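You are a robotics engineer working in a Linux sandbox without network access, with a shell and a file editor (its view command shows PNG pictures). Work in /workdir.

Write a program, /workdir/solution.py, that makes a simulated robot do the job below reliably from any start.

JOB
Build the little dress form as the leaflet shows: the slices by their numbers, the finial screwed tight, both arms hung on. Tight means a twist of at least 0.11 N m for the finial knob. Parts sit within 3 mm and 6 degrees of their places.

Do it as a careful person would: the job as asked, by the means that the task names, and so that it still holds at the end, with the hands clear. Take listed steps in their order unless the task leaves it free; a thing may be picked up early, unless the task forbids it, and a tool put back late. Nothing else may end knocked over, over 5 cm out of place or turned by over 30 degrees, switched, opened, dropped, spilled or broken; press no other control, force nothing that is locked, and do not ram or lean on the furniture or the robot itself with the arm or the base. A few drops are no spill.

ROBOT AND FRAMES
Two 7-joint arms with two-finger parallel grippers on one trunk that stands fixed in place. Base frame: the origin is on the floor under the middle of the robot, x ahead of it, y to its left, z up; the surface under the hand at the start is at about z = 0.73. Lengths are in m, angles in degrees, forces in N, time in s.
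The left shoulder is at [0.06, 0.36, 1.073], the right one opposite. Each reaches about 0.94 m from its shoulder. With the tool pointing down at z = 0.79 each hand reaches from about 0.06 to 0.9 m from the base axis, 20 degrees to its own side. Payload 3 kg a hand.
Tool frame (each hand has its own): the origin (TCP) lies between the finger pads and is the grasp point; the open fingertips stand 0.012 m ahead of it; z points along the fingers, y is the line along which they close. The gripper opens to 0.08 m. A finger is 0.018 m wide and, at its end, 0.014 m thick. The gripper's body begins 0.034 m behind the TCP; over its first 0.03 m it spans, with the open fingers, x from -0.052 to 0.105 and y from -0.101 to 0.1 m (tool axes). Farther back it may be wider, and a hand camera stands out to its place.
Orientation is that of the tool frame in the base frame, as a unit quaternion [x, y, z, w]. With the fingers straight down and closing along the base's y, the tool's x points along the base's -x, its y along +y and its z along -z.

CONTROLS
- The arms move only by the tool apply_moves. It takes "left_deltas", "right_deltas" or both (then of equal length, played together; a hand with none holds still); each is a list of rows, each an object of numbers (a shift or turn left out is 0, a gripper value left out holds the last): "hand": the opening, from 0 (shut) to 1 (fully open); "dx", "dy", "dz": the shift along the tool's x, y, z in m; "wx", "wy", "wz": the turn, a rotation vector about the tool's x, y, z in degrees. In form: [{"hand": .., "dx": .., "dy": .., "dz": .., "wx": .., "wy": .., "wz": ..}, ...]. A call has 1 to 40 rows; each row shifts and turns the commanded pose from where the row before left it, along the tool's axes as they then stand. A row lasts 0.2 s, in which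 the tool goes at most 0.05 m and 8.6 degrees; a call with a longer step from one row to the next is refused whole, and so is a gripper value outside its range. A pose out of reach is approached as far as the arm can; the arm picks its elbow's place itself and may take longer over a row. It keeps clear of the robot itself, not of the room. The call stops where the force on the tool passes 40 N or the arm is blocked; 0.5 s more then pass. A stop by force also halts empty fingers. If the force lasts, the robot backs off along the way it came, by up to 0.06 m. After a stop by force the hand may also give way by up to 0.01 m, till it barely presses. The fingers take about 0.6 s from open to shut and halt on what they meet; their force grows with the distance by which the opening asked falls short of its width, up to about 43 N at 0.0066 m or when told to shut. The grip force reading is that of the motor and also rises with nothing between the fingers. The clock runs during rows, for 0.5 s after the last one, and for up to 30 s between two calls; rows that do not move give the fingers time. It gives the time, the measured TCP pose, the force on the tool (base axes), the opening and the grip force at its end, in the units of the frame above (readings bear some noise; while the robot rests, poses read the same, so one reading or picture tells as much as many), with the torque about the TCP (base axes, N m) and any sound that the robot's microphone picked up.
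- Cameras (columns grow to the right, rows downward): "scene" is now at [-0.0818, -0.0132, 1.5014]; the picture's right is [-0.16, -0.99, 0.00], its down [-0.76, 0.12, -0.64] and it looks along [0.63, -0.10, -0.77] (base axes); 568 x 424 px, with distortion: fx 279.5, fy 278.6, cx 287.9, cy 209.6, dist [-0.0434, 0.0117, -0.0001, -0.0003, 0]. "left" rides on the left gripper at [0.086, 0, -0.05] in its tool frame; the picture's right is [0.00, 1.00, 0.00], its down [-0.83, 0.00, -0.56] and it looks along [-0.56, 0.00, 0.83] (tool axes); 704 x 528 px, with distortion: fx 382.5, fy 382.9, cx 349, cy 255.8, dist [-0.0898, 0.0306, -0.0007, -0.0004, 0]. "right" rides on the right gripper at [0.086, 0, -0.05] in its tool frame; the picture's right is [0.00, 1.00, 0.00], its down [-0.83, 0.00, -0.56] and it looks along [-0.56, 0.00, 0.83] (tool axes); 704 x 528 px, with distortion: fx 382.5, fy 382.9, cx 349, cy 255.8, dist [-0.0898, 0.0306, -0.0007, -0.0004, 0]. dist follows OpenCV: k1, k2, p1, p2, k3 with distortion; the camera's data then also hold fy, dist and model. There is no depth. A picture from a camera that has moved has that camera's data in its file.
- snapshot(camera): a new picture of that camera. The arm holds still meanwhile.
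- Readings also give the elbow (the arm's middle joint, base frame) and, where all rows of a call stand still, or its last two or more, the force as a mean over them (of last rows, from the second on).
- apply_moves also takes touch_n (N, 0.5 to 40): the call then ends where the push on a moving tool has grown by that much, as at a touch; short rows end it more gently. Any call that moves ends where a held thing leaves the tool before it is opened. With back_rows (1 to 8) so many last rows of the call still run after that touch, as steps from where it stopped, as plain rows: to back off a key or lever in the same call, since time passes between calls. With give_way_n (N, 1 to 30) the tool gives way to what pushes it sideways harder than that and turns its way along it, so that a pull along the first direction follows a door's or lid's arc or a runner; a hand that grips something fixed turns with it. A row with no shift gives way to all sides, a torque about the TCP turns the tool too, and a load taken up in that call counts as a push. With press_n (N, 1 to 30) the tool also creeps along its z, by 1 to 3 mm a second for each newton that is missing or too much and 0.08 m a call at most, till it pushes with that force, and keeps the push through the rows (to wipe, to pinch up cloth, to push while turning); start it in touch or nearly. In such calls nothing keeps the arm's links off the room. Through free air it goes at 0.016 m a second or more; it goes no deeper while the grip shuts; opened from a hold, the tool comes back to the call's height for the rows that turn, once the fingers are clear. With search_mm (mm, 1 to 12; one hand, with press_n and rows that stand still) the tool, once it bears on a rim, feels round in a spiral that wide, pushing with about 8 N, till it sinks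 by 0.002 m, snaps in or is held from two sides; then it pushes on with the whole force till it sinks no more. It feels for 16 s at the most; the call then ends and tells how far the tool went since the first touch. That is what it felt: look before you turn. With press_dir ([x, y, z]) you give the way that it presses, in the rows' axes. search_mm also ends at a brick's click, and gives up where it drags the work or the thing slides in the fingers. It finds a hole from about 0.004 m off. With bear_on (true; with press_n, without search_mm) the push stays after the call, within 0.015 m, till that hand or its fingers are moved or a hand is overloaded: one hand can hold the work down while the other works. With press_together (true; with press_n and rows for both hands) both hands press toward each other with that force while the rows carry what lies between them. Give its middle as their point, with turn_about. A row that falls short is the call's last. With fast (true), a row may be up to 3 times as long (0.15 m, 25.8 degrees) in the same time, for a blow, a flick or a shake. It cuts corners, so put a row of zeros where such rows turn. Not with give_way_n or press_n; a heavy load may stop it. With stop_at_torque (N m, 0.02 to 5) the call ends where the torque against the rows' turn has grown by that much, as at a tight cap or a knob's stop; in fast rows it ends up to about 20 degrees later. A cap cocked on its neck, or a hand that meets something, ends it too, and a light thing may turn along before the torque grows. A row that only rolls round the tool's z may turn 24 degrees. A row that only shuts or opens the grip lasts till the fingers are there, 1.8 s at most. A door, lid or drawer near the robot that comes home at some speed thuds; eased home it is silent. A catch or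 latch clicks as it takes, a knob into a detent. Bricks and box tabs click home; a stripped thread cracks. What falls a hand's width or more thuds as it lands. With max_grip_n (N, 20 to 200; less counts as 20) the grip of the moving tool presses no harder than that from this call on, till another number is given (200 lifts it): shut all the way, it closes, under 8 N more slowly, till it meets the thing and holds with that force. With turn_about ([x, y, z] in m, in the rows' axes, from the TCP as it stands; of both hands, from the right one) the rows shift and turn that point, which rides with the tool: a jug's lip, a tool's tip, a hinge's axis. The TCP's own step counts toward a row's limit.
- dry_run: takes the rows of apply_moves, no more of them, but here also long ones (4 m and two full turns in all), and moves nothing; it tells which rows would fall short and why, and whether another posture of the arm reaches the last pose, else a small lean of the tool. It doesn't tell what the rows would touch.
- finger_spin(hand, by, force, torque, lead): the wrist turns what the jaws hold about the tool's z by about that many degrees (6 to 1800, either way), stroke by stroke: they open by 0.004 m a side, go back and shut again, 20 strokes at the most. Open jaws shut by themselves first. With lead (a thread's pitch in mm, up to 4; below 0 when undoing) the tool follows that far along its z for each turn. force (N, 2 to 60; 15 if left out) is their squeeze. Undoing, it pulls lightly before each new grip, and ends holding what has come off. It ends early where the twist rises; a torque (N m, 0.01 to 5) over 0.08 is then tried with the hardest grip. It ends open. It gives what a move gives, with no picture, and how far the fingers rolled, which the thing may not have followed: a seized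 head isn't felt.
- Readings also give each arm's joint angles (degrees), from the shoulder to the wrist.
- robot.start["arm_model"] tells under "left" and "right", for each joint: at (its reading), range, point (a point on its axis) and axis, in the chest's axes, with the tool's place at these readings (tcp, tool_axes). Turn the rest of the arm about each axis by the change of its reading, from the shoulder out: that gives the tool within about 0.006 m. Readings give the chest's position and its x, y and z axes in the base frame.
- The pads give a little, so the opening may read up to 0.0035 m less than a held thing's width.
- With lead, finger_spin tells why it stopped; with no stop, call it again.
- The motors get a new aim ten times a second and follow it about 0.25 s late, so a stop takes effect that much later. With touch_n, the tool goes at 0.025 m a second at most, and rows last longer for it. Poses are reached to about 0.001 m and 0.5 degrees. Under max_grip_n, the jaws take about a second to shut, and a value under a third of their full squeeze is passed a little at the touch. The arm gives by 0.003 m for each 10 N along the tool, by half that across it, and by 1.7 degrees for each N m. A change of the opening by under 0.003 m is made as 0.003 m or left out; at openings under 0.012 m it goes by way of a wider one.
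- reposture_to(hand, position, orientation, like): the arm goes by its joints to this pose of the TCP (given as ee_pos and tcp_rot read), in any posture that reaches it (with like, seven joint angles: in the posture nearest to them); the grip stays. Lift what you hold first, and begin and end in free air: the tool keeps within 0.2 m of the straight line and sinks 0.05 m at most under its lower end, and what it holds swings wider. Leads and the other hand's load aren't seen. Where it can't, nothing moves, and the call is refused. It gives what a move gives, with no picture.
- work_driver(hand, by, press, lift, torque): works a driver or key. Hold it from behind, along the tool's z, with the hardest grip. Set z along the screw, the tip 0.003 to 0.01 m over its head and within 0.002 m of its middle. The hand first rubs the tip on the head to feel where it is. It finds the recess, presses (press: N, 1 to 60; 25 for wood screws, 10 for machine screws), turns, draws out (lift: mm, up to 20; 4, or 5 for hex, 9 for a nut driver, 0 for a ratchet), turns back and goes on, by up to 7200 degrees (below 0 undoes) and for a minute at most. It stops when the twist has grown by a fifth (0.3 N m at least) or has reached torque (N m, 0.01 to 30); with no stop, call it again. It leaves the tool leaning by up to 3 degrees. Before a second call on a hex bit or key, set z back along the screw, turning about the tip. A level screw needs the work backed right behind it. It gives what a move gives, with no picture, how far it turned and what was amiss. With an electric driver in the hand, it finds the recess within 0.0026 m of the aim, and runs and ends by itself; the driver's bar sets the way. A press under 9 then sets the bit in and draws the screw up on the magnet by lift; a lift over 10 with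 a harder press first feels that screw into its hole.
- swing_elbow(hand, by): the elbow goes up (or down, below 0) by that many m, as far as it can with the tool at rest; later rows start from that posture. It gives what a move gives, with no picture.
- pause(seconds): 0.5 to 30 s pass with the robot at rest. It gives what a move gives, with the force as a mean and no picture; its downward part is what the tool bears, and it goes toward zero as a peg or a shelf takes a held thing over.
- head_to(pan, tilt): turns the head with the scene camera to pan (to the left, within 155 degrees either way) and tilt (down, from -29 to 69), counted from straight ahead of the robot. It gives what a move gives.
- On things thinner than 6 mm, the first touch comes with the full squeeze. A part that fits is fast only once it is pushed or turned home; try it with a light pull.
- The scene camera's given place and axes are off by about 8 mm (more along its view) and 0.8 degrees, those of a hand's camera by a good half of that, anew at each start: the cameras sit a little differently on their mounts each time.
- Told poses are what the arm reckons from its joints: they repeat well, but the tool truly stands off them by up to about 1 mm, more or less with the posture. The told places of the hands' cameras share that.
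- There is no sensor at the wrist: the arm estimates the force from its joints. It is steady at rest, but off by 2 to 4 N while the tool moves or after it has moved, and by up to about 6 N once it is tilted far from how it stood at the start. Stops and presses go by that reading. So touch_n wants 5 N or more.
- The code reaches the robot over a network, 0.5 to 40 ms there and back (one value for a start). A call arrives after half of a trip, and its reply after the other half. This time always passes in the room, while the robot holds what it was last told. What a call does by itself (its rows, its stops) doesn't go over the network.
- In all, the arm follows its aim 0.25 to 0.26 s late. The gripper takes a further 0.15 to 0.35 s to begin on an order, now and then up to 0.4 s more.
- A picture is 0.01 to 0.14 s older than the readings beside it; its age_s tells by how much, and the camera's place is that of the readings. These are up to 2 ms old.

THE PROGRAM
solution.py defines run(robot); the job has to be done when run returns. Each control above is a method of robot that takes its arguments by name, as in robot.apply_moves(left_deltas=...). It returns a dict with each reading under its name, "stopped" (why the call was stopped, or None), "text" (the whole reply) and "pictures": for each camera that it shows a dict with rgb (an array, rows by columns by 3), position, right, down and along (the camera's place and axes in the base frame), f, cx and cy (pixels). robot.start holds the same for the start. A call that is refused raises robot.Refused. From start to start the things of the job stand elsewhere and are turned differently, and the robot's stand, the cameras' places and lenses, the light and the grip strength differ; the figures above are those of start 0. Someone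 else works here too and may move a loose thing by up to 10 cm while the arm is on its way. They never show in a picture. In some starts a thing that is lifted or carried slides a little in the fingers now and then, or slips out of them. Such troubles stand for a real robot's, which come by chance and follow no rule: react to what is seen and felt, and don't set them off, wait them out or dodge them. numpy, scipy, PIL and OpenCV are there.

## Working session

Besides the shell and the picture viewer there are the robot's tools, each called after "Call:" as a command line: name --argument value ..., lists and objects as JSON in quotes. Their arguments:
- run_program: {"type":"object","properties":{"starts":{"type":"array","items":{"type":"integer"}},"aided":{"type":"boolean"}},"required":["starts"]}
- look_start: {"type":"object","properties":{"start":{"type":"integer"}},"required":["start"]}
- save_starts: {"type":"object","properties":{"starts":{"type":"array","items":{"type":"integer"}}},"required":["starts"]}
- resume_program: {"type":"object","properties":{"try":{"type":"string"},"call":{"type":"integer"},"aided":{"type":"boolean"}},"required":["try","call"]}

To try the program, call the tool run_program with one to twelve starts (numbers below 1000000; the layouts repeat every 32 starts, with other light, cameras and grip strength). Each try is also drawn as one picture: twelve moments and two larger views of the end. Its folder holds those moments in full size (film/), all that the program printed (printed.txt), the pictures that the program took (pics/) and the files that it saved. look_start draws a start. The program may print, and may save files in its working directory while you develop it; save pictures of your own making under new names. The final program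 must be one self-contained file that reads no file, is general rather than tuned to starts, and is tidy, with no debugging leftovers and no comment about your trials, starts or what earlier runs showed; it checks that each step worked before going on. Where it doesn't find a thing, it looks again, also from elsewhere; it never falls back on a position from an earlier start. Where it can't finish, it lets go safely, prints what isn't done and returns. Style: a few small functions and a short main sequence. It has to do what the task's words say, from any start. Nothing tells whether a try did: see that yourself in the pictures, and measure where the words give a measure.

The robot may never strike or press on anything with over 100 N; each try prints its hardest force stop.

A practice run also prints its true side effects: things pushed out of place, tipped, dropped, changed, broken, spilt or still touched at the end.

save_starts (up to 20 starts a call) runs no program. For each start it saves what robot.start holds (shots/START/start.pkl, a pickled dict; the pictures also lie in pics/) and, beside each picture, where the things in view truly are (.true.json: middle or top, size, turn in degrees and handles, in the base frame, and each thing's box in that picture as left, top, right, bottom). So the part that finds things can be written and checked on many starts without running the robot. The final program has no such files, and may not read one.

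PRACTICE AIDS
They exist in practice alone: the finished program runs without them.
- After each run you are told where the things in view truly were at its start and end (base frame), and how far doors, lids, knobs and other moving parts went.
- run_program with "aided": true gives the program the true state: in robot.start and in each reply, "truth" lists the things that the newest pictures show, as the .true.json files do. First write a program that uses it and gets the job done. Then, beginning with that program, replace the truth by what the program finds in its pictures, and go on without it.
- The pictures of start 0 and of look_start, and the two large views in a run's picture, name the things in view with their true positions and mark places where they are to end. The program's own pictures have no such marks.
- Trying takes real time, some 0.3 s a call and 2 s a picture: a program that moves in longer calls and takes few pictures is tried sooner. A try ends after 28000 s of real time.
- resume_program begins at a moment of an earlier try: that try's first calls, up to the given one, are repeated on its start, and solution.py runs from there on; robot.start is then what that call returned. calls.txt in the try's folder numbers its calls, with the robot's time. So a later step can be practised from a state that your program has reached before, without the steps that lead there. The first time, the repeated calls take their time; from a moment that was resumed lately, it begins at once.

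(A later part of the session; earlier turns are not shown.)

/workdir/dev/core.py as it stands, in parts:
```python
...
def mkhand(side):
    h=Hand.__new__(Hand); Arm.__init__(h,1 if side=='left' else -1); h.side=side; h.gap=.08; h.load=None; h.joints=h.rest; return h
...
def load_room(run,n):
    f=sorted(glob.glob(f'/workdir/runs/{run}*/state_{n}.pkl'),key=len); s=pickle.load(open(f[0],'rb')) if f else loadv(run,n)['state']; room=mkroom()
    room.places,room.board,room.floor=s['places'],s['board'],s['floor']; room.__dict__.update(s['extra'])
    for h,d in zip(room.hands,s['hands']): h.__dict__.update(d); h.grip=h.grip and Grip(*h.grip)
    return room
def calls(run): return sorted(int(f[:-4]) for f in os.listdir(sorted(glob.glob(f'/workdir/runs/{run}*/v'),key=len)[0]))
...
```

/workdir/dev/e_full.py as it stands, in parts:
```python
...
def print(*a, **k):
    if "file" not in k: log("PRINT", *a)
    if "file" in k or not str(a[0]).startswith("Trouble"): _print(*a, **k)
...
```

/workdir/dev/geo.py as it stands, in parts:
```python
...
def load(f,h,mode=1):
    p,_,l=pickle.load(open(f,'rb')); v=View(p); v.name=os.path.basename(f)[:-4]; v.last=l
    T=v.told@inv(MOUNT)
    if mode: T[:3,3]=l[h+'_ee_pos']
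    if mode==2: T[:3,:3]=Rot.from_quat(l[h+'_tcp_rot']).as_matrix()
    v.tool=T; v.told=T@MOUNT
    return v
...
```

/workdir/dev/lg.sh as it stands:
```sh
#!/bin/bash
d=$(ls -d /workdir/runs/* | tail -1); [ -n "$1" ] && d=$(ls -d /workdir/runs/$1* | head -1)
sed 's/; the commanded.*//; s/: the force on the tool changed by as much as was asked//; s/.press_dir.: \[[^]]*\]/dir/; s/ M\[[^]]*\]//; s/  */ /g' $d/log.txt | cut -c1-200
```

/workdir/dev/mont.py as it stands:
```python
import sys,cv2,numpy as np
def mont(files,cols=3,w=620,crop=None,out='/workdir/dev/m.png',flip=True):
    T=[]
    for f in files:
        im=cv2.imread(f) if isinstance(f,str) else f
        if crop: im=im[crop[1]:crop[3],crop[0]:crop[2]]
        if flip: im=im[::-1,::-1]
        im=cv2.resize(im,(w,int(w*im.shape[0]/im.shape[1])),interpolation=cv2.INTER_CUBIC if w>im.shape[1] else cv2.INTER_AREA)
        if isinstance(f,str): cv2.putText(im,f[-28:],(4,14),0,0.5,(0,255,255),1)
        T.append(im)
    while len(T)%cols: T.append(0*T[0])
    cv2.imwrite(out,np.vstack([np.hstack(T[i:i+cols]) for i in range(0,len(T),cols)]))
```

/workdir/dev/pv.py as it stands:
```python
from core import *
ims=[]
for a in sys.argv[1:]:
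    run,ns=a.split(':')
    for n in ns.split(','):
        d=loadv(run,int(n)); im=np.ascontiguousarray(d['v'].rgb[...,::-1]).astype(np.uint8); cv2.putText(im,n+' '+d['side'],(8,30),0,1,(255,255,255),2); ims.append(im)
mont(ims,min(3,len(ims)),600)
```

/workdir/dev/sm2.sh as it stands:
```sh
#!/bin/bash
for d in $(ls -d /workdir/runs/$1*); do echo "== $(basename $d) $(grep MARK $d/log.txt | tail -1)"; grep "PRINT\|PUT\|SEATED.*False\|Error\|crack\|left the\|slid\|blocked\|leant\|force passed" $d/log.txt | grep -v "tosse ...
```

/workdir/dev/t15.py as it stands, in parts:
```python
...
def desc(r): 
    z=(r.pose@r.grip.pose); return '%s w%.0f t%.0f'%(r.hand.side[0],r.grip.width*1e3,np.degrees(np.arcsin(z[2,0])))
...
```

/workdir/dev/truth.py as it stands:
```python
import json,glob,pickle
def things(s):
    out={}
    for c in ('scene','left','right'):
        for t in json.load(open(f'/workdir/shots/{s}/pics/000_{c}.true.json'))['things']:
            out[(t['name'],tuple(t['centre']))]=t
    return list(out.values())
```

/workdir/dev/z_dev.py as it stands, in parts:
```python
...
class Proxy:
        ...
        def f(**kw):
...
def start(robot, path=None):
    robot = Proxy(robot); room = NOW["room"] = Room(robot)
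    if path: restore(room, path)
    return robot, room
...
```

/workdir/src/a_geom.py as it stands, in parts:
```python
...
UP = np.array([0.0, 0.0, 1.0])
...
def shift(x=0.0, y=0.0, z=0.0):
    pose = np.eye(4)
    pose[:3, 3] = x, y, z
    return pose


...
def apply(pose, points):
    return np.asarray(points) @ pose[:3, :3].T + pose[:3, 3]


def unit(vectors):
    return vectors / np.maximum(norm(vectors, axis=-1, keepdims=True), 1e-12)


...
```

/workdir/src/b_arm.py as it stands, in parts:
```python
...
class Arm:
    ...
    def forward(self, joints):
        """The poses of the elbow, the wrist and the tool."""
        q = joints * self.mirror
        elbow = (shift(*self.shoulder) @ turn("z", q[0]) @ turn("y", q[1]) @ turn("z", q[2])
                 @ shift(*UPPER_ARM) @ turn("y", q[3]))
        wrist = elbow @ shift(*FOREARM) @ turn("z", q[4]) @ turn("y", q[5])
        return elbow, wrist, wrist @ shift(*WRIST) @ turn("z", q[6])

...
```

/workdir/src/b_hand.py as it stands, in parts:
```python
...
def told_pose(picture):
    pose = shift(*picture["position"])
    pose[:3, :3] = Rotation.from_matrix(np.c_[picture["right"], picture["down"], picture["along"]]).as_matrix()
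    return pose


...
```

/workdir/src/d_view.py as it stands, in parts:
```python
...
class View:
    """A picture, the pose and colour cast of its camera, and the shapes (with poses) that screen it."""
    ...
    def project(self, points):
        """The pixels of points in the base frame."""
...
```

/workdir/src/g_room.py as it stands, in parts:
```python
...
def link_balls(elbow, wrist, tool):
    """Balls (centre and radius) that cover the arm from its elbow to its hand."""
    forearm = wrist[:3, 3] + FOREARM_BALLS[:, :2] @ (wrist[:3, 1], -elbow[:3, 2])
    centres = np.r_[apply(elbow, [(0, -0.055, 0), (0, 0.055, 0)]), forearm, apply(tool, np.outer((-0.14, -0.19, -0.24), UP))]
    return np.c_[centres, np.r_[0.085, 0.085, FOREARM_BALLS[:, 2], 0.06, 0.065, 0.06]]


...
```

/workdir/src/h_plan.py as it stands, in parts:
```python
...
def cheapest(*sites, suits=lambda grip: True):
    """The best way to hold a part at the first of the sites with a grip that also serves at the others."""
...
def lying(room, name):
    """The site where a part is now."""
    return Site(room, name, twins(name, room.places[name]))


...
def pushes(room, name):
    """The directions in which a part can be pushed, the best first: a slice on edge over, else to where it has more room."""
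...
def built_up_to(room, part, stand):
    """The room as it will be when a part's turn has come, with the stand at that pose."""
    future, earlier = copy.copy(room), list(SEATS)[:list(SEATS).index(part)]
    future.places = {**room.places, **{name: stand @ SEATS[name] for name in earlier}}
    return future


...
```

Call:
run_program --starts '[19,20,21,22,23,24]' --aided true

```text
start 19: the program ran to its end; ended at 1121 s after 673 calls; force stops 0; side effects: none; picture: runs/043_start19/film.png
truly, at the start (base frame, m): dress form stand middle [0.681, -0.009, 0.78], turned 103.0 degrees; hem slice middle [0.717, -0.21, 0.753], turned -82.0 degrees; hip slice middle [0.465, 0.372, 0.753], turned 50.0 degrees; belly slice middle [0.642, -0.405, 0.753], turned 118.0 degrees; waist slice middle [0.773, 0.207, 0.753], turned 100.0 degrees; midriff slice middle [0.461, -0.251, 0.753], turned -125.0 degrees; rib slice middle [0.686, 0.419, 0.753], turned -149.0 degrees; bust slice middle [0.586, 0.261, 0.753], turned -179.0 degrees; shoulder slice middle [0.515, -0.37, 0.754], turned -95.0 degrees; form neck middle [0.491, 0.112, 0.759], turned 140.0 degrees; neck disc middle [0.51, -0.01, 0.749], turned -90.0 degrees; form arm middle [0.725, -0.415, 0.797], turned -90.0 degrees; form arm middle [0.725, -0.315, 0.797], turned 90.0 degrees; finial knob middle [0.746, -0.124, 0.75], turned 123.0 degrees; green work board middle [0.625, -0.01, 0.782], turned -90.0 degrees; dress form leaflet middle [0.935, 0.048, 0.863], turned -89.0 degrees
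truly, at the end (base frame, m): dress form stand middle [0.681, -0.009, 0.78], turned 103.0 degrees; hem slice middle [0.679, -0.009, 0.828], turned 105.0 degrees; hip slice middle [0.68, -0.009, 0.848], turned 103.0 degrees; belly slice middle [0.68, -0.009, 0.868], turned 102.0 degrees; waist slice middle [0.682, -0.009, 0.888], turned 102.0 degrees; midriff slice middle [0.683, -0.008, 0.908], turned 103.0 degrees; rib slice middle [0.684, -0.008, 0.927], turned 104.0 degrees; bust slice middle [0.684, -0.008, 0.947], turned 104.0 degrees; shoulder slice middle [0.681, -0.009, 0.968], turned 103.0 degrees; form neck middle [0.68, -0.01, 0.993], turned 102.0 degrees; neck disc middle [0.68, -0.01, 1.002], turned -107.0 degrees; form arm middle [0.692, -0.058, 0.936], turned -77.0 degrees; form arm middle [0.669, 0.038, 0.936], turned 103.0 degrees; finial knob middle [0.68, -0.01, 1.019], turned 153.0 degrees
The dress form is built.

start 20: the program ran to its end; ended at 689 s after 454 calls; force stops 0; side effects: none; picture: runs/043_start20/film.png
truly, at the start (base frame, m): dress form stand middle [0.595, -0.01, 0.78], turned -90.0 degrees; hem slice middle [0.692, -0.192, 0.753], turned 124.0 degrees; hip slice middle [0.495, 0.287, 0.753], turned -15.0 degrees; belly slice middle [0.577, -0.387, 0.753], turned -167.0 degrees; waist slice middle [0.709, 0.093, 0.753], turned 94.0 degrees; midriff slice middle [0.531, -0.229, 0.753], turned 135.0 degrees; rib slice middle [0.749, 0.271, 0.751], turned -18.0 degrees; bust slice middle [0.62, 0.21, 0.753], turned -11.0 degrees; shoulder slice middle [0.434, -0.326, 0.754], turned 96.0 degrees; form neck middle [0.517, -0.142, 0.759], turned -32.0 degrees; neck disc middle [0.46, -0.01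, 0.749], turned -90.0 degrees; form arm middle [0.675, -0.415, 0.797], turned -90.0 degrees; form arm middle [0.675, -0.315, 0.797], turned 90.0 degrees; finial knob middle [0.722, -0.038, 0.75], turned -158.0 degrees; green work board middle [0.575, -0.01, 0.782], turned -90.0 degrees; dress form leaflet middle [0.911, -0.041, 0.863], turned -91.0 degrees
truly, at the end (base frame, m): dress form stand middle [0.595, -0.01, 0.78], turned -90.0 degrees; hem slice middle [0.596, -0.01, 0.828], turned -91.0 degrees; hip slice middle [0.596, -0.01, 0.848], turned -91.0 degrees; belly slice middle [0.596, -0.01, 0.868], turned -91.0 degrees; waist slice middle [0.594, -0.009, 0.888], turned -92.0 degrees; midriff slice middle [0.592, -0.009, 0.907], turned -93.0 degrees; rib slice middle [0.591, -0.009, 0.927], turned -92.0 degrees; bust slice middle [0.592, -0.009, 0.947], turned -92.0 degrees; shoulder slice middle [0.595, -0.008, 0.968], turned -91.0 degrees; form neck middle [0.596, -0.008, 0.993], turned -1.0 degrees; neck disc middle [0.596, -0.009, 1.002], turned -77.0 degrees; form arm middle [0.675, -0.414, 0.797], turned -90.0 degrees; form arm middle [0.675, -0.315, 0.797], turned 90.0 degrees; finial knob middle [0.723, -0.039, 0.75], turned -69.0 degrees
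Not done: mounting the finial, tightening the finial, mounting the first arm, mounting the second arm, straightening the form

start 21: the program ran to its end; ended at 1030 s after 587 calls; force stops 0; side effects: none; picture: runs/043_start21/film.png
truly, at the start (base frame, m): dress form stand middle [0.692, 0.073, 0.78], turned -93.0 degrees; hem slice middle [0.739, -0.045, 0.753], turned -177.0 degrees; hip slice middle [0.455, 0.404, 0.753], turned -26.0 degrees; belly slice middle [0.652, -0.307, 0.753], turned -162.0 degrees; waist slice middle [0.723, 0.229, 0.753], turned -106.0 degrees; midriff slice middle [0.522, -0.174, 0.753], turned 159.0 degrees; rib slice middle [0.736, 0.465, 0.753], turned -73.0 degrees; bust slice middle [0.588, 0.339, 0.753], turned -117.0 degrees; shoulder slice middle [0.519, -0.318, 0.754], turned -32.0 degrees; form neck middle [0.505, 0.037, 0.759], turned -90.0 degrees; neck disc middle [0.503, 0.082, 0.749], turned -89.0 degrees; form arm middle [0.725, -0.32, 0.797], turned -89.0 degrees; form arm middle [0.723, -0.22, 0.797], turned 91.0 degrees; finial knob middle [0.593, -0.1, 0.75], turned 113.0 degrees; green work board middle [0.618, 0.083, 0.782], turned -89.0 degrees
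truly, at the end (base frame, m): dress form stand middle [0.638, 0.075, 0.78], turned -68.0 degrees; hem slice middle [0.639, 0.075, 0.828], turned -68.0 degrees; hip slice middle [0.639, 0.075, 0.848], turned -70.0 degrees; belly slice middle [0.638, 0.075, 0.868], turned -71.0 degrees; waist slice middle [0.637, 0.075, 0.888], turned -70.0 degrees; midriff slice middle [0.635, 0.075, 0.908], turned -69.0 degrees; rib slice middle [0.634, 0.074, 0.927], turned -68.0 degrees; bust slice middle [0.634, 0.074, 0.947], turned -67.0 degrees; shoulder slice middle [0.637, 0.075, 0.968], turned -68.0 degrees; form neck middle [0.638, 0.076, 0.993], turned -70.0 degrees; neck disc middle [0.638, 0.076, 1.002], turned -101.0 degrees; form arm middle [0.619, 0.121, 0.936], turned 112.0 degrees; form arm middle [0.657, 0.03, 0.936], turned -68.0 degrees; finial knob middle [0.638, 0.076, 1.019], turned 174.0 degrees
The dress form is built.

start 22: the program ran to its end; ended at 1205 s after 666 calls; force stops 0; side effects: none; picture: runs/043_start22/film.png
truly, at the start (base frame, m): dress form stand middle [0.651, -0.115, 0.78], turned -89.0 degrees; hem slice middle [0.726, -0.314, 0.753], turned -81.0 degrees; hip slice middle [0.497, 0.184, 0.753], turned 4.0 degrees; belly slice middle [0.653, -0.464, 0.753], turned 11.0 degrees; waist slice middle [0.766, 0.004, 0.753], turned 9.0 degrees; midriff slice middle [0.596, -0.326, 0.753], turned -164.0 degrees; rib slice middle [0.784, 0.212, 0.753], turned -157.0 degrees; bust slice middle [0.632, 0.088, 0.753], turned -65.0 degrees; shoulder slice middle [0.552, -0.515, 0.754], turned 111.0 degrees; form neck middle [0.758, -0.228, 0.759], turned -15.0 degrees; neck disc middle [0.516, -0.117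, 0.749], turned -89.0 degrees; form arm middle [0.738, -0.518, 0.797], turned -89.0 degrees; form arm middle [0.736, -0.419, 0.797], turned 91.0 degrees; finial knob middle [0.486, -0.245, 0.75], turned 169.0 degrees; green work board middle [0.631, -0.115, 0.782], turned -89.0 degrees
truly, at the end (base frame, m): dress form stand middle [0.651, -0.115, 0.78], turned -89.0 degrees; hem slice middle [0.652, -0.115, 0.828], turned -90.0 degrees; hip slice middle [0.652, -0.115, 0.848], turned -91.0 degrees; belly slice middle [0.652, -0.115, 0.868], turned -92.0 degrees; waist slice middle [0.65, -0.115, 0.888], turned -92.0 degrees; midriff slice middle [0.648, -0.114, 0.908], turned -92.0 degrees; rib slice middle [0.648, -0.114, 0.927], turned -91.0 degrees; bust slice middle [0.648, -0.115, 0.947], turned -90.0 degrees; shoulder slice middle [0.651, -0.115, 0.968], turned -91.0 degrees; form neck middle [0.652, -0.115, 0.993], turned 0.0 degrees; neck disc middle [0.652, -0.115, 1.002], turned -113.0 degrees; form arm middle [0.652, -0.065, 0.936], turned 89.0 degrees; form arm middle [0.651, -0.164, 0.936], turned -91.0 degrees; finial knob middle [0.652, -0.115, 1.019], turned 88.0 degrees
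The dress form is built.

start 23: the program ran to its end; ended at 1035 s after 604 calls; force stops 0; side effects: none; picture: runs/043_start23/film.png
truly, at the start (base frame, m): dress form stand middle [0.665, 0.165, 0.78], turned 161.0 degrees; hem slice middle [0.709, -0.081, 0.753], turned -135.0 degrees; hip slice middle [0.541, 0.391, 0.753], turned -90.0 degrees; belly slice middle [0.65, -0.277, 0.753], turned 1.0 degrees; waist slice middle [0.757, 0.308, 0.753], turned 64.0 degrees; midriff slice middle [0.485, -0.138, 0.753], turned 73.0 degrees; rib slice middle [0.793, 0.475, 0.753], turned 126.0 degrees; bust slice middle [0.627, 0.331, 0.753], turned -103.0 degrees; shoulder slice middle [0.476, -0.294, 0.754], turned -29.0 degrees; form neck middle [0.482, 0.165, 0.759], turned -133.0 degrees; neck disc middle [0.513, 0.102, 0.749], turned -91.0 degrees; form arm middle [0.722, -0.306, 0.797], turned -91.0 degrees; form arm middle [0.723, -0.206, 0.797], turned 89.0 degrees; finial knob middle [0.495, 0.019, 0.75], turned -1.0 degrees; green work board middle [0.628, 0.1, 0.782], turned -91.0 degrees
truly, at the end (base frame, m): dress form stand middle [0.637, 0.07, 0.78], turned 136.0 degrees; hem slice middle [0.636, 0.069, 0.828], turned 137.0 degrees; hip slice middle [0.636, 0.069, 0.848], turned 135.0 degrees; belly slice middle [0.636, 0.07, 0.868], turned 134.0 degrees; waist slice middle [0.638, 0.071, 0.888], turned 133.0 degrees; midriff slice middle [0.64, 0.073, 0.908], turned 133.0 degrees; rib slice middle [0.64, 0.073, 0.927], turned 134.0 degrees; bust slice middle [0.641, 0.073, 0.947], turned 134.0 degrees; shoulder slice middle [0.638, 0.07, 0.968], turned 135.0 degrees; form neck middle [0.637, 0.07, 0.993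], turned -134.0 degrees; neck disc middle [0.637, 0.07, 1.002], turned -89.0 degrees; form arm middle [0.672, 0.035, 0.936], turned -45.0 degrees; form arm middle [0.603, 0.105, 0.936], turned 135.0 degrees; finial knob middle [0.637, 0.07, 1.019], turned -170.0 degrees
The dress form is built.

start 24: the program ran to its end; ended at 756 s after 533 calls; force stops 0; side effects: none; picture: runs/043_start24/film.png
truly, at the start (base frame, m): dress form stand middle [0.621, -0.206, 0.78], turned 161.0 degrees; hem slice middle [0.755, -0.269, 0.753], turned 94.0 degrees; hip slice middle [0.573, 0.252, 0.753], turned 31.0 degrees; belly slice middle [0.651, -0.456, 0.753], turned 134.0 degrees; waist slice middle [0.758, 0.106, 0.753], turned -11.0 degrees; midriff slice middle [0.543, -0.355, 0.753], turned 131.0 degrees; rib slice middle [0.75, 0.324, 0.753], turned 22.0 degrees; bust slice middle [0.595, 0.124, 0.753], turned 80.0 degrees; shoulder slice middle [0.477, -0.485, 0.754], turned 68.0 degrees; form neck middle [0.76, 0.031, 0.759], turned 88.0 degrees; neck disc middle [0.51, -0.11, 0.749], turned -90.0 degrees; form arm middle [0.725, -0.415, 0.797], turned 90.0 degrees; finial knob middle [0.74, -0.064, 0.75], turned -3.0 degrees; green work board middle [0.625, -0.11, 0.782], turned -90.0 degrees
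truly, at the end (base frame, m): dress form stand middle [0.615, -0.04, 0.78], turned 161.0 degrees; hem slice middle [0.614, -0.042, 0.828], turned 161.0 degrees; hip slice middle [0.614, -0.042, 0.848], turned 161.0 degrees; belly slice middle [0.614, -0.042, 0.868], turned 161.0 degrees; waist slice middle [0.615, -0.041, 0.888], turned 160.0 degrees; midriff slice middle [0.615, -0.039, 0.907], turned 160.0 degrees; rib slice middle [0.616, -0.039, 0.927], turned 160.0 degrees; bust slice middle [0.616, -0.039, 0.947], turned 160.0 degrees; shoulder slice middle [0.615, -0.043, 0.968], turned 160.0 degrees; form neck middle [0.76, 0.031, 0.759], turned 88.0 degrees; neck disc middle [0.51, -0.11, 0.749], turned -90.0 degrees; form arm middle [0.725, -0.514, 0.797], turned -90.0 degrees; form arm middle [0.725, -0.416, 0.797], turned 90.0 degrees; finial knob middle [0.74, -0.066, 0.75], turned -93.0 degrees
Not done: mounting the neck, mounting the disc, mounting the finial, tightening the finial, mounting the first arm, mounting the second arm, straightening the form
```

```bash
cd /workdir/dev; ./sm2.sh 043 70 14 | cut -c1-700
```

```text
== 043_start19 [673] MARK done real 1853
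[126] PUT [ 0 -0 0] right w11;[350] reposture_to heard: thud | stopped (right hand): the held thing ;[350] the right arm did not get to its posture;[460] the neck is not seen on the form;[462] PUT [ 0 -0 0] right w22;[673] The dress form is built.;
== 043_start20 [454] MARK done real 1008
[385] PUSH finial;[385] no grip is found for the finial;[394] PUSH finial;[394] no grip is found for the finial;[408] PUSH finial;[408] no grip is found for the finial;[422] PUSH finial;[422] no grip is found for the finial;[436] PUSH finial;[436] no grip is found for the finial;[450] PUSH finial;[450] no grip is found for the finial;[454] Not done: mounting the finial, tightening the finial, mounting t;
== 043_start21 [587] MARK done real 1748
[54] PUT [0 0 0] left w55;[587] The dress form is built.;
== 043_start22 [666] MARK done real 2043
[443] the finial does not find its way in;[445] PUT [0 0 0] right w22;[666] The dress form is built.;
== 043_start23 [604] MARK done real 1751
[54] PUT [0 0 0] left w55;[604] The dress form is built.;
== 043_start24 [533] MARK done real 1162
[57] PUT [ 0 -0 0] right w55;[149] PUT [ 0 -0 0] right w11;[369] reposture_to the left forearm leant on something, up to 23 N;[370] pause the left forearm leant on something, up to 16 N;[372] apply_moves the left forearm leant on something, up to 16 N;[373] apply_moves the left forearm leant on something, up to 15 N;[374] apply_moves the left forearm leant on something, up to 47 N | ha;[375] apply_moves the left forearm leant on something, up to 45 N | ha;[375] the fingers met something;[376] apply_moves the left forearm leant on something, up to 11 N | ha;[377] apply_moves the left forearm leant on something, up to 11 N | ha;[378] apply_moves the left forearm leant on something, up to 11 N 
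```

```bash
cd /workdir/dev; for r in 20 24; do grep "STEP\|TAKE\|PUT" ../runs/043_start$r/log.txt | head -9 | cut -c1-100; done; cat > t62.py <<'E'
from t15 import *
for run,N in (('043_start20','finial'),('043_start24','neck')):
    C=calls(run); R=load_room(run,C[-1]); L=lying(R,N); P=R.places[N]
    print(N,apply(inv(R.board),P[:3,3])*1e3,P[:3,2],'stand',apply(inv(R.board),R.places['stand'][:3,3])*1e3,'leaflet',apply(inv(R.board),R.places['leaflet'][:3,3])*1e3,pushes(R,N),bool(cheapest(L)))
    S=sorted(int(f.split('_')[-1][:-4]) for f in glob.glob(f'/workdir/runs/{run}/state_*.pkl')); R=load_room(run,S[1]); stand=R.places['stand']
    nearer = shift(*0.012 * (unit((R.places[N] - stand)[:3, 3]) + UP)) @ stand
    for tag,room in (('nearer',built_up_to(R,N,nearer)),('future',built_up_to(R,N,stand)),('now',R)):
        r=cheapest(lying(room,N)); print(tag,r and (desc(r[0]),r[0].cost,r[0].grip.cost,r[0].joints.round()))
    print(R.places[N][:3,2:].T)
E
python3 t62.py
```

```text
[0] STEP ['finding the parts'] t 0
[42] STEP ['placing the stand'] t 53
[45] STEP ['making room around the stand'] t 74
[45] STEP ['mounting the hem'] t 74
[45] TAKE hem right w38 tilt -0 cost 0.01
[76] STEP ['mounting the hip'] t 124
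[76] TAKE hip right w38 tilt 0 cost 0.04
[107] STEP ['mounting the belly'] t 162
[107] TAKE belly right w52 tilt 0 cost 0.51
[0] STEP ['finding the parts'] t 0
[43] STEP ['placing the stand'] t 55
[46] TAKE stand right w55 tilt -0 cost 0.00
[57] PUT [ 0.62 -0.04  0.74] right w55 tilt -0 cost 0.00
[70] STEP ['making room around the stand'] t 107
[70] STEP ['mounting the hem'] t 107
[70] TAKE hem right w38 tilt -0 cost 0.24
[101] STEP ['mounting the hip'] t 152
[101] TAKE hip left w38 tilt -0 cost 0.02
finial [135.08 -32.53   8.2 ] [0.94 0.27 0.19] stand [20.78  0.34  0.11] leaflet [337.68 -31.57  -8.44] [255, 240, 270, 225, 210, 90, 105, 120, 135, 75, 285, 60, 300, 45, 315, 30, 330, 15, 345, 0] False
nearer ('l w22 t22', np.float64(1.256851123929042), 0.8333333333333333, array([10., 70., 31., 54., -8., 64., 72.]))
future ('l w22 t22', np.float64(1.110372970125464), 0.8333333333333333, array([22., 66.,  7., 54., 17., 65., 63.]))
now ('r w22 t1', np.float64(0.09380595118173025), 0.3, array([30., 54., -4., 76.,  0., 50., -4.]))
[[-0.02  0.06  1.  ]
 [ 0.72 -0.04  0.73]]
neck [134.75 141.3    0.14] [0. 0. 1.] stand [-10.24  70.21   0.15] leaflet [ 320.36 -112.39   -8.72] [120, 105, 90, 135, 75, 150, 165, 60, 180, 240, 195, 255, 225, 285, 270, 210, 45, 300, 30, 315, 15, 330, 0, 345] True
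nearer ('l w30 t-1', np.float64(0.8216102637211901), 0.0, array([25., 62., -0., 62.,  0., 55., -4.]))
future ('l w30 t-1', np.float64(0.10611719494194827), 0.0, array([25., 62., -0., 62.,  0., 55., -4.]))
now ('l w30 t-1', np.float64(0.10463744588613388), 0.0, array([25., 62., -0., 62.,  0., 55., -4.]))
[[-0.02  0.01  1.  ]
 [ 0.76  0.03  0.74]]
```

```bash
cd /workdir/dev; ./lg.sh 043_start24 | awk -F'[][]' '$2>=360 && $2<=400' | grep -v "judge.* 0\.[012]" | cut -c1-260 | head -50; python3 pv.py 043_start24:371 >/dev/null 2>&1; ls ../runs/043_start24/film
```

```text
[364] refit shoulder 0.47 s 1.000 [ 1.06 -0.63 0.69 -0.16 -0.87 -0.35] T [ 1.2 -0.8 1.2] yaw -0.4 tilt 0.9/0
[364] SEATED shoulder True
[364] MARK done real 725
[364] STEP ['mounting the neck'] t 507
[364] TAKE neck left w30 tilt -1 cost 0.11
[367] travel r [ -4. -42. 0. 130. 0. 92. -4.] dq 0.3 t 516
[369] reposture_to the left forearm leant on something, up to 23 N
[369] travel l [25. 62. -0. 62. 0. 55. -4.] dq 1.4 t 520
[370] pause the left forearm leant on something, up to 16 N
[372] apply_moves the left forearm leant on something, up to 16 N
[372] fingers 44 {} F[ 0.4 0.1 -0.2] gap 43.8/0
[373] apply_moves the left forearm leant on something, up to 15 N
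[373] move l {} err [ 1.3 -0.69 3.78 -0.34 -0.35 -0.22] F[-1.2 0.2 -0.2] gap 43.8/0
[374] apply_moves the left forearm leant on something, up to 47 N | hardest press of base, trunk or arm so far: 46 N | stopped in row 2 (left hand): the arm was blocked (forearm on something outside)
[374] move l {'touch_n': 8} err [ 8.2 -3.99 48.68 -1.26 -1.18 0.25] F[0.2 0.4 1.3] gap 43.8/0
[375] apply_moves the left forearm leant on something, up to 45 N | hardest press of base, trunk or arm so far: 46 N | stopped in row 3 (left hand): the arm was blocked (forearm on something outside)
[375] move l {} err [10.5 -1.89 4.38 -1.2 -1.9 0.36] F[-0.2 0.5 0.2] gap 43.8/0
[375] PRINT Trouble: the fingers met something
[376] apply_moves the left forearm leant on something, up to 11 N | hardest press of base, trunk or arm so far: 46 N
[377] apply_moves the left forearm leant on something, up to 11 N | hardest press of base, trunk or arm so far: 46 N
[377] HUNT neck
[378] apply_moves the left forearm leant on something, up to 11 N | hardest press of base, trunk or arm so far: 46 N
[379] reposture_to the left forearm leant on something, up to 11 N | hardest press of base, trunk or arm so far: 46 N
[380] reposture_to hardest press of base, trunk or arm so far: 46 N
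[380] travel l [ 25. 50. -1. 63. -7. 73. -48.] dq 2.9 t 532
[381] pause hardest press of base, trunk or arm so far: 46 N
[383] reposture_to hardest press of base, trunk or arm so far: 46 N
[384] reposture_to hardest press of base, trunk or arm so far: 46 N
[384] travel l [24. 52. 3. 60. 7. 67. 93.] dq 0.6 t 539
[385] pause hardest press of base, trunk or arm so far: 46 N
[386] TAKE neck left w30 tilt -0 cost 0.18
[387] apply_moves hardest press of base, trunk or arm so far: 46 N
[388] reposture_to hardest press of base, trunk or arm so far: 46 N
[389] reposture_to hardest press of base, trunk or arm so far: 46 N
[390] reposture_to the left forearm leant on something, up to 13 N | hardest press of base, trunk or arm so far: 46 N
[390] travel l [25. 62. 0. 61. 0. 57. -4.] dq 2.2 t 546
[391] pause the left forearm leant on something, up to 15 N | hardest press of base, trunk or arm so far: 46 N
[393] apply_moves the left forearm leant on something, up to 10 N | hardest press of base, trunk or arm so far: 46 N
[393] fingers 44 {} F[0.5 0.5 0.4] gap 43.8/0
[394] apply_moves the left forearm leant on something, up to 22 N | hardest press of base, trunk or arm so far: 46 N | stopped in row 2 (left hand): the arm was blocked (forearm on something outside)
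[394] move l {} err [ 1.12 -0.1 2.03 -0.01 -0.15 0.46] F[-0.4 0.2 -0.1] gap 43.8/0
[395] apply_moves the left forearm leant on something, up to 46 N | hardest press of base, trunk or arm so far: 46 N | stopped in row 3 (left hand): the arm was blocked (forearm on something outside)
[395] move l {'touch_n': 8} err [10.62 4.8 49.53 -1.11 -1.16 0.35] F[-1. 0. 0.] gap 43.8/0
[396] apply_moves the left forearm leant on something, up to 33 N | hardest press of base, trunk or arm so far: 46 N
[396] move l {} err [ 0.82 0.1 0.83 0.07 -0.29 0.1 ] F[-0.3 -0.3 0.6] gap 43.8/0
[396] PRINT Trouble: the fingers met something
[397] apply_moves the left forearm leant on something, up to 11 N | hardest press of base, trunk or arm so far: 46 N
[398] apply_moves the left forearm leant on something, up to 7 N | hardest press of base, trunk or arm so far: 46 N
[399] apply_moves the left forearm leant on something, up to 9 N | hardest press of base, trunk or arm so far: 46 N
[400] reposture_to the left forearm leant on something, up to 8 N | hardest press of base, trunk or arm so far: 46 N
00_0s.png
01_17s.png
02_50s.png
03_94s.png
04_142s.png
05_178s.png
06_247s.png
07_308s.png
08_425s.png
09_528s.png
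10_689s.png
11_756s.png
```

View /workdir/runs/043_start24/film.png

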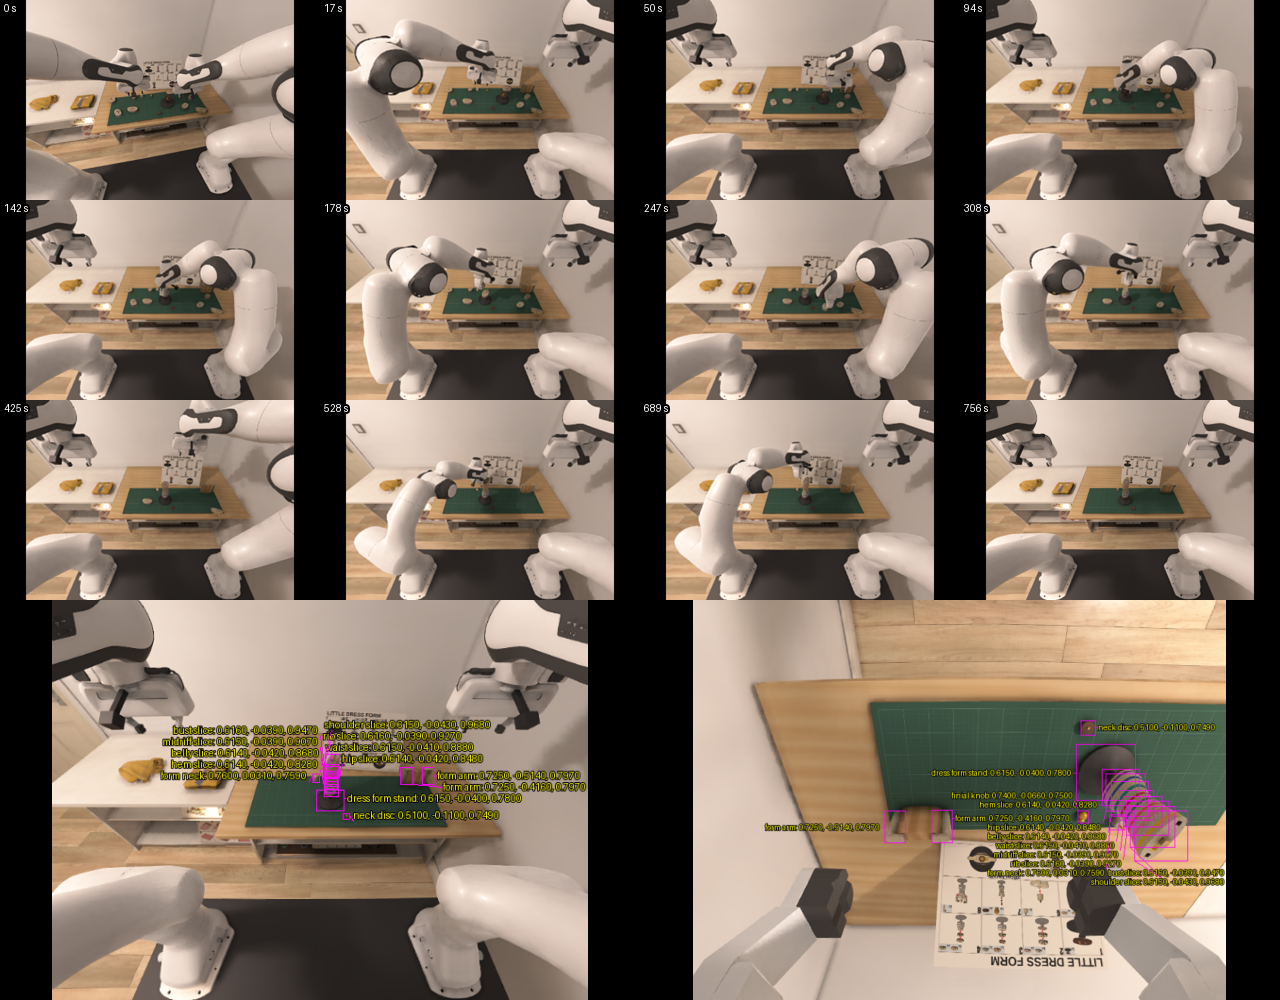

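```bash
cd /workdir/dev; cat > t63.py <<'E'
from core import *
ims=[]
for f in sorted(glob.glob('/workdir/shots/*/start.pkl'),key=lambda f:int(f.split('/')[-2])):
    s=pickle.load(open(f,'rb')); n=int(f.split('/')[-2])
    if n not in (0,24,4,9): continue
    p=s['pictures']['scene']; v=View(p,told_pose(p)); im=cv2.resize(np.ascontiguousarray(p['rgb'][...,::-1]),None,fx=1.6,fy=1.6,interpolation=cv2.INTER_CUBIC)
    for side in ('left','right'):
        h=mkhand(side); B=link_balls(*h.forward(np.array(s[side+'_joint angles'])))
        for b in B:
            c=v.project(b[None,:3])[0]*1.6; d=apply(inv(v.pose),b[:3])
            if d[2]>.05 and abs(c).max()<3000: cv2.circle(im,(int(c[0]),int(c[1])),int(1.6*p['f']*b[3]/d[2]),(0,0,255) if side=='left' else (255,0,0),1,cv2.LINE_AA)
    ims.append(im[:480])
print(len(ims)); ims+=[ims[0]*0]*(4-len(ims))
cv2.imwrite('m.png',np.vstack([np.hstack(ims[:2]),np.hstack(ims[2:4])]))
E
python3 t63.py
```

```text
4
```

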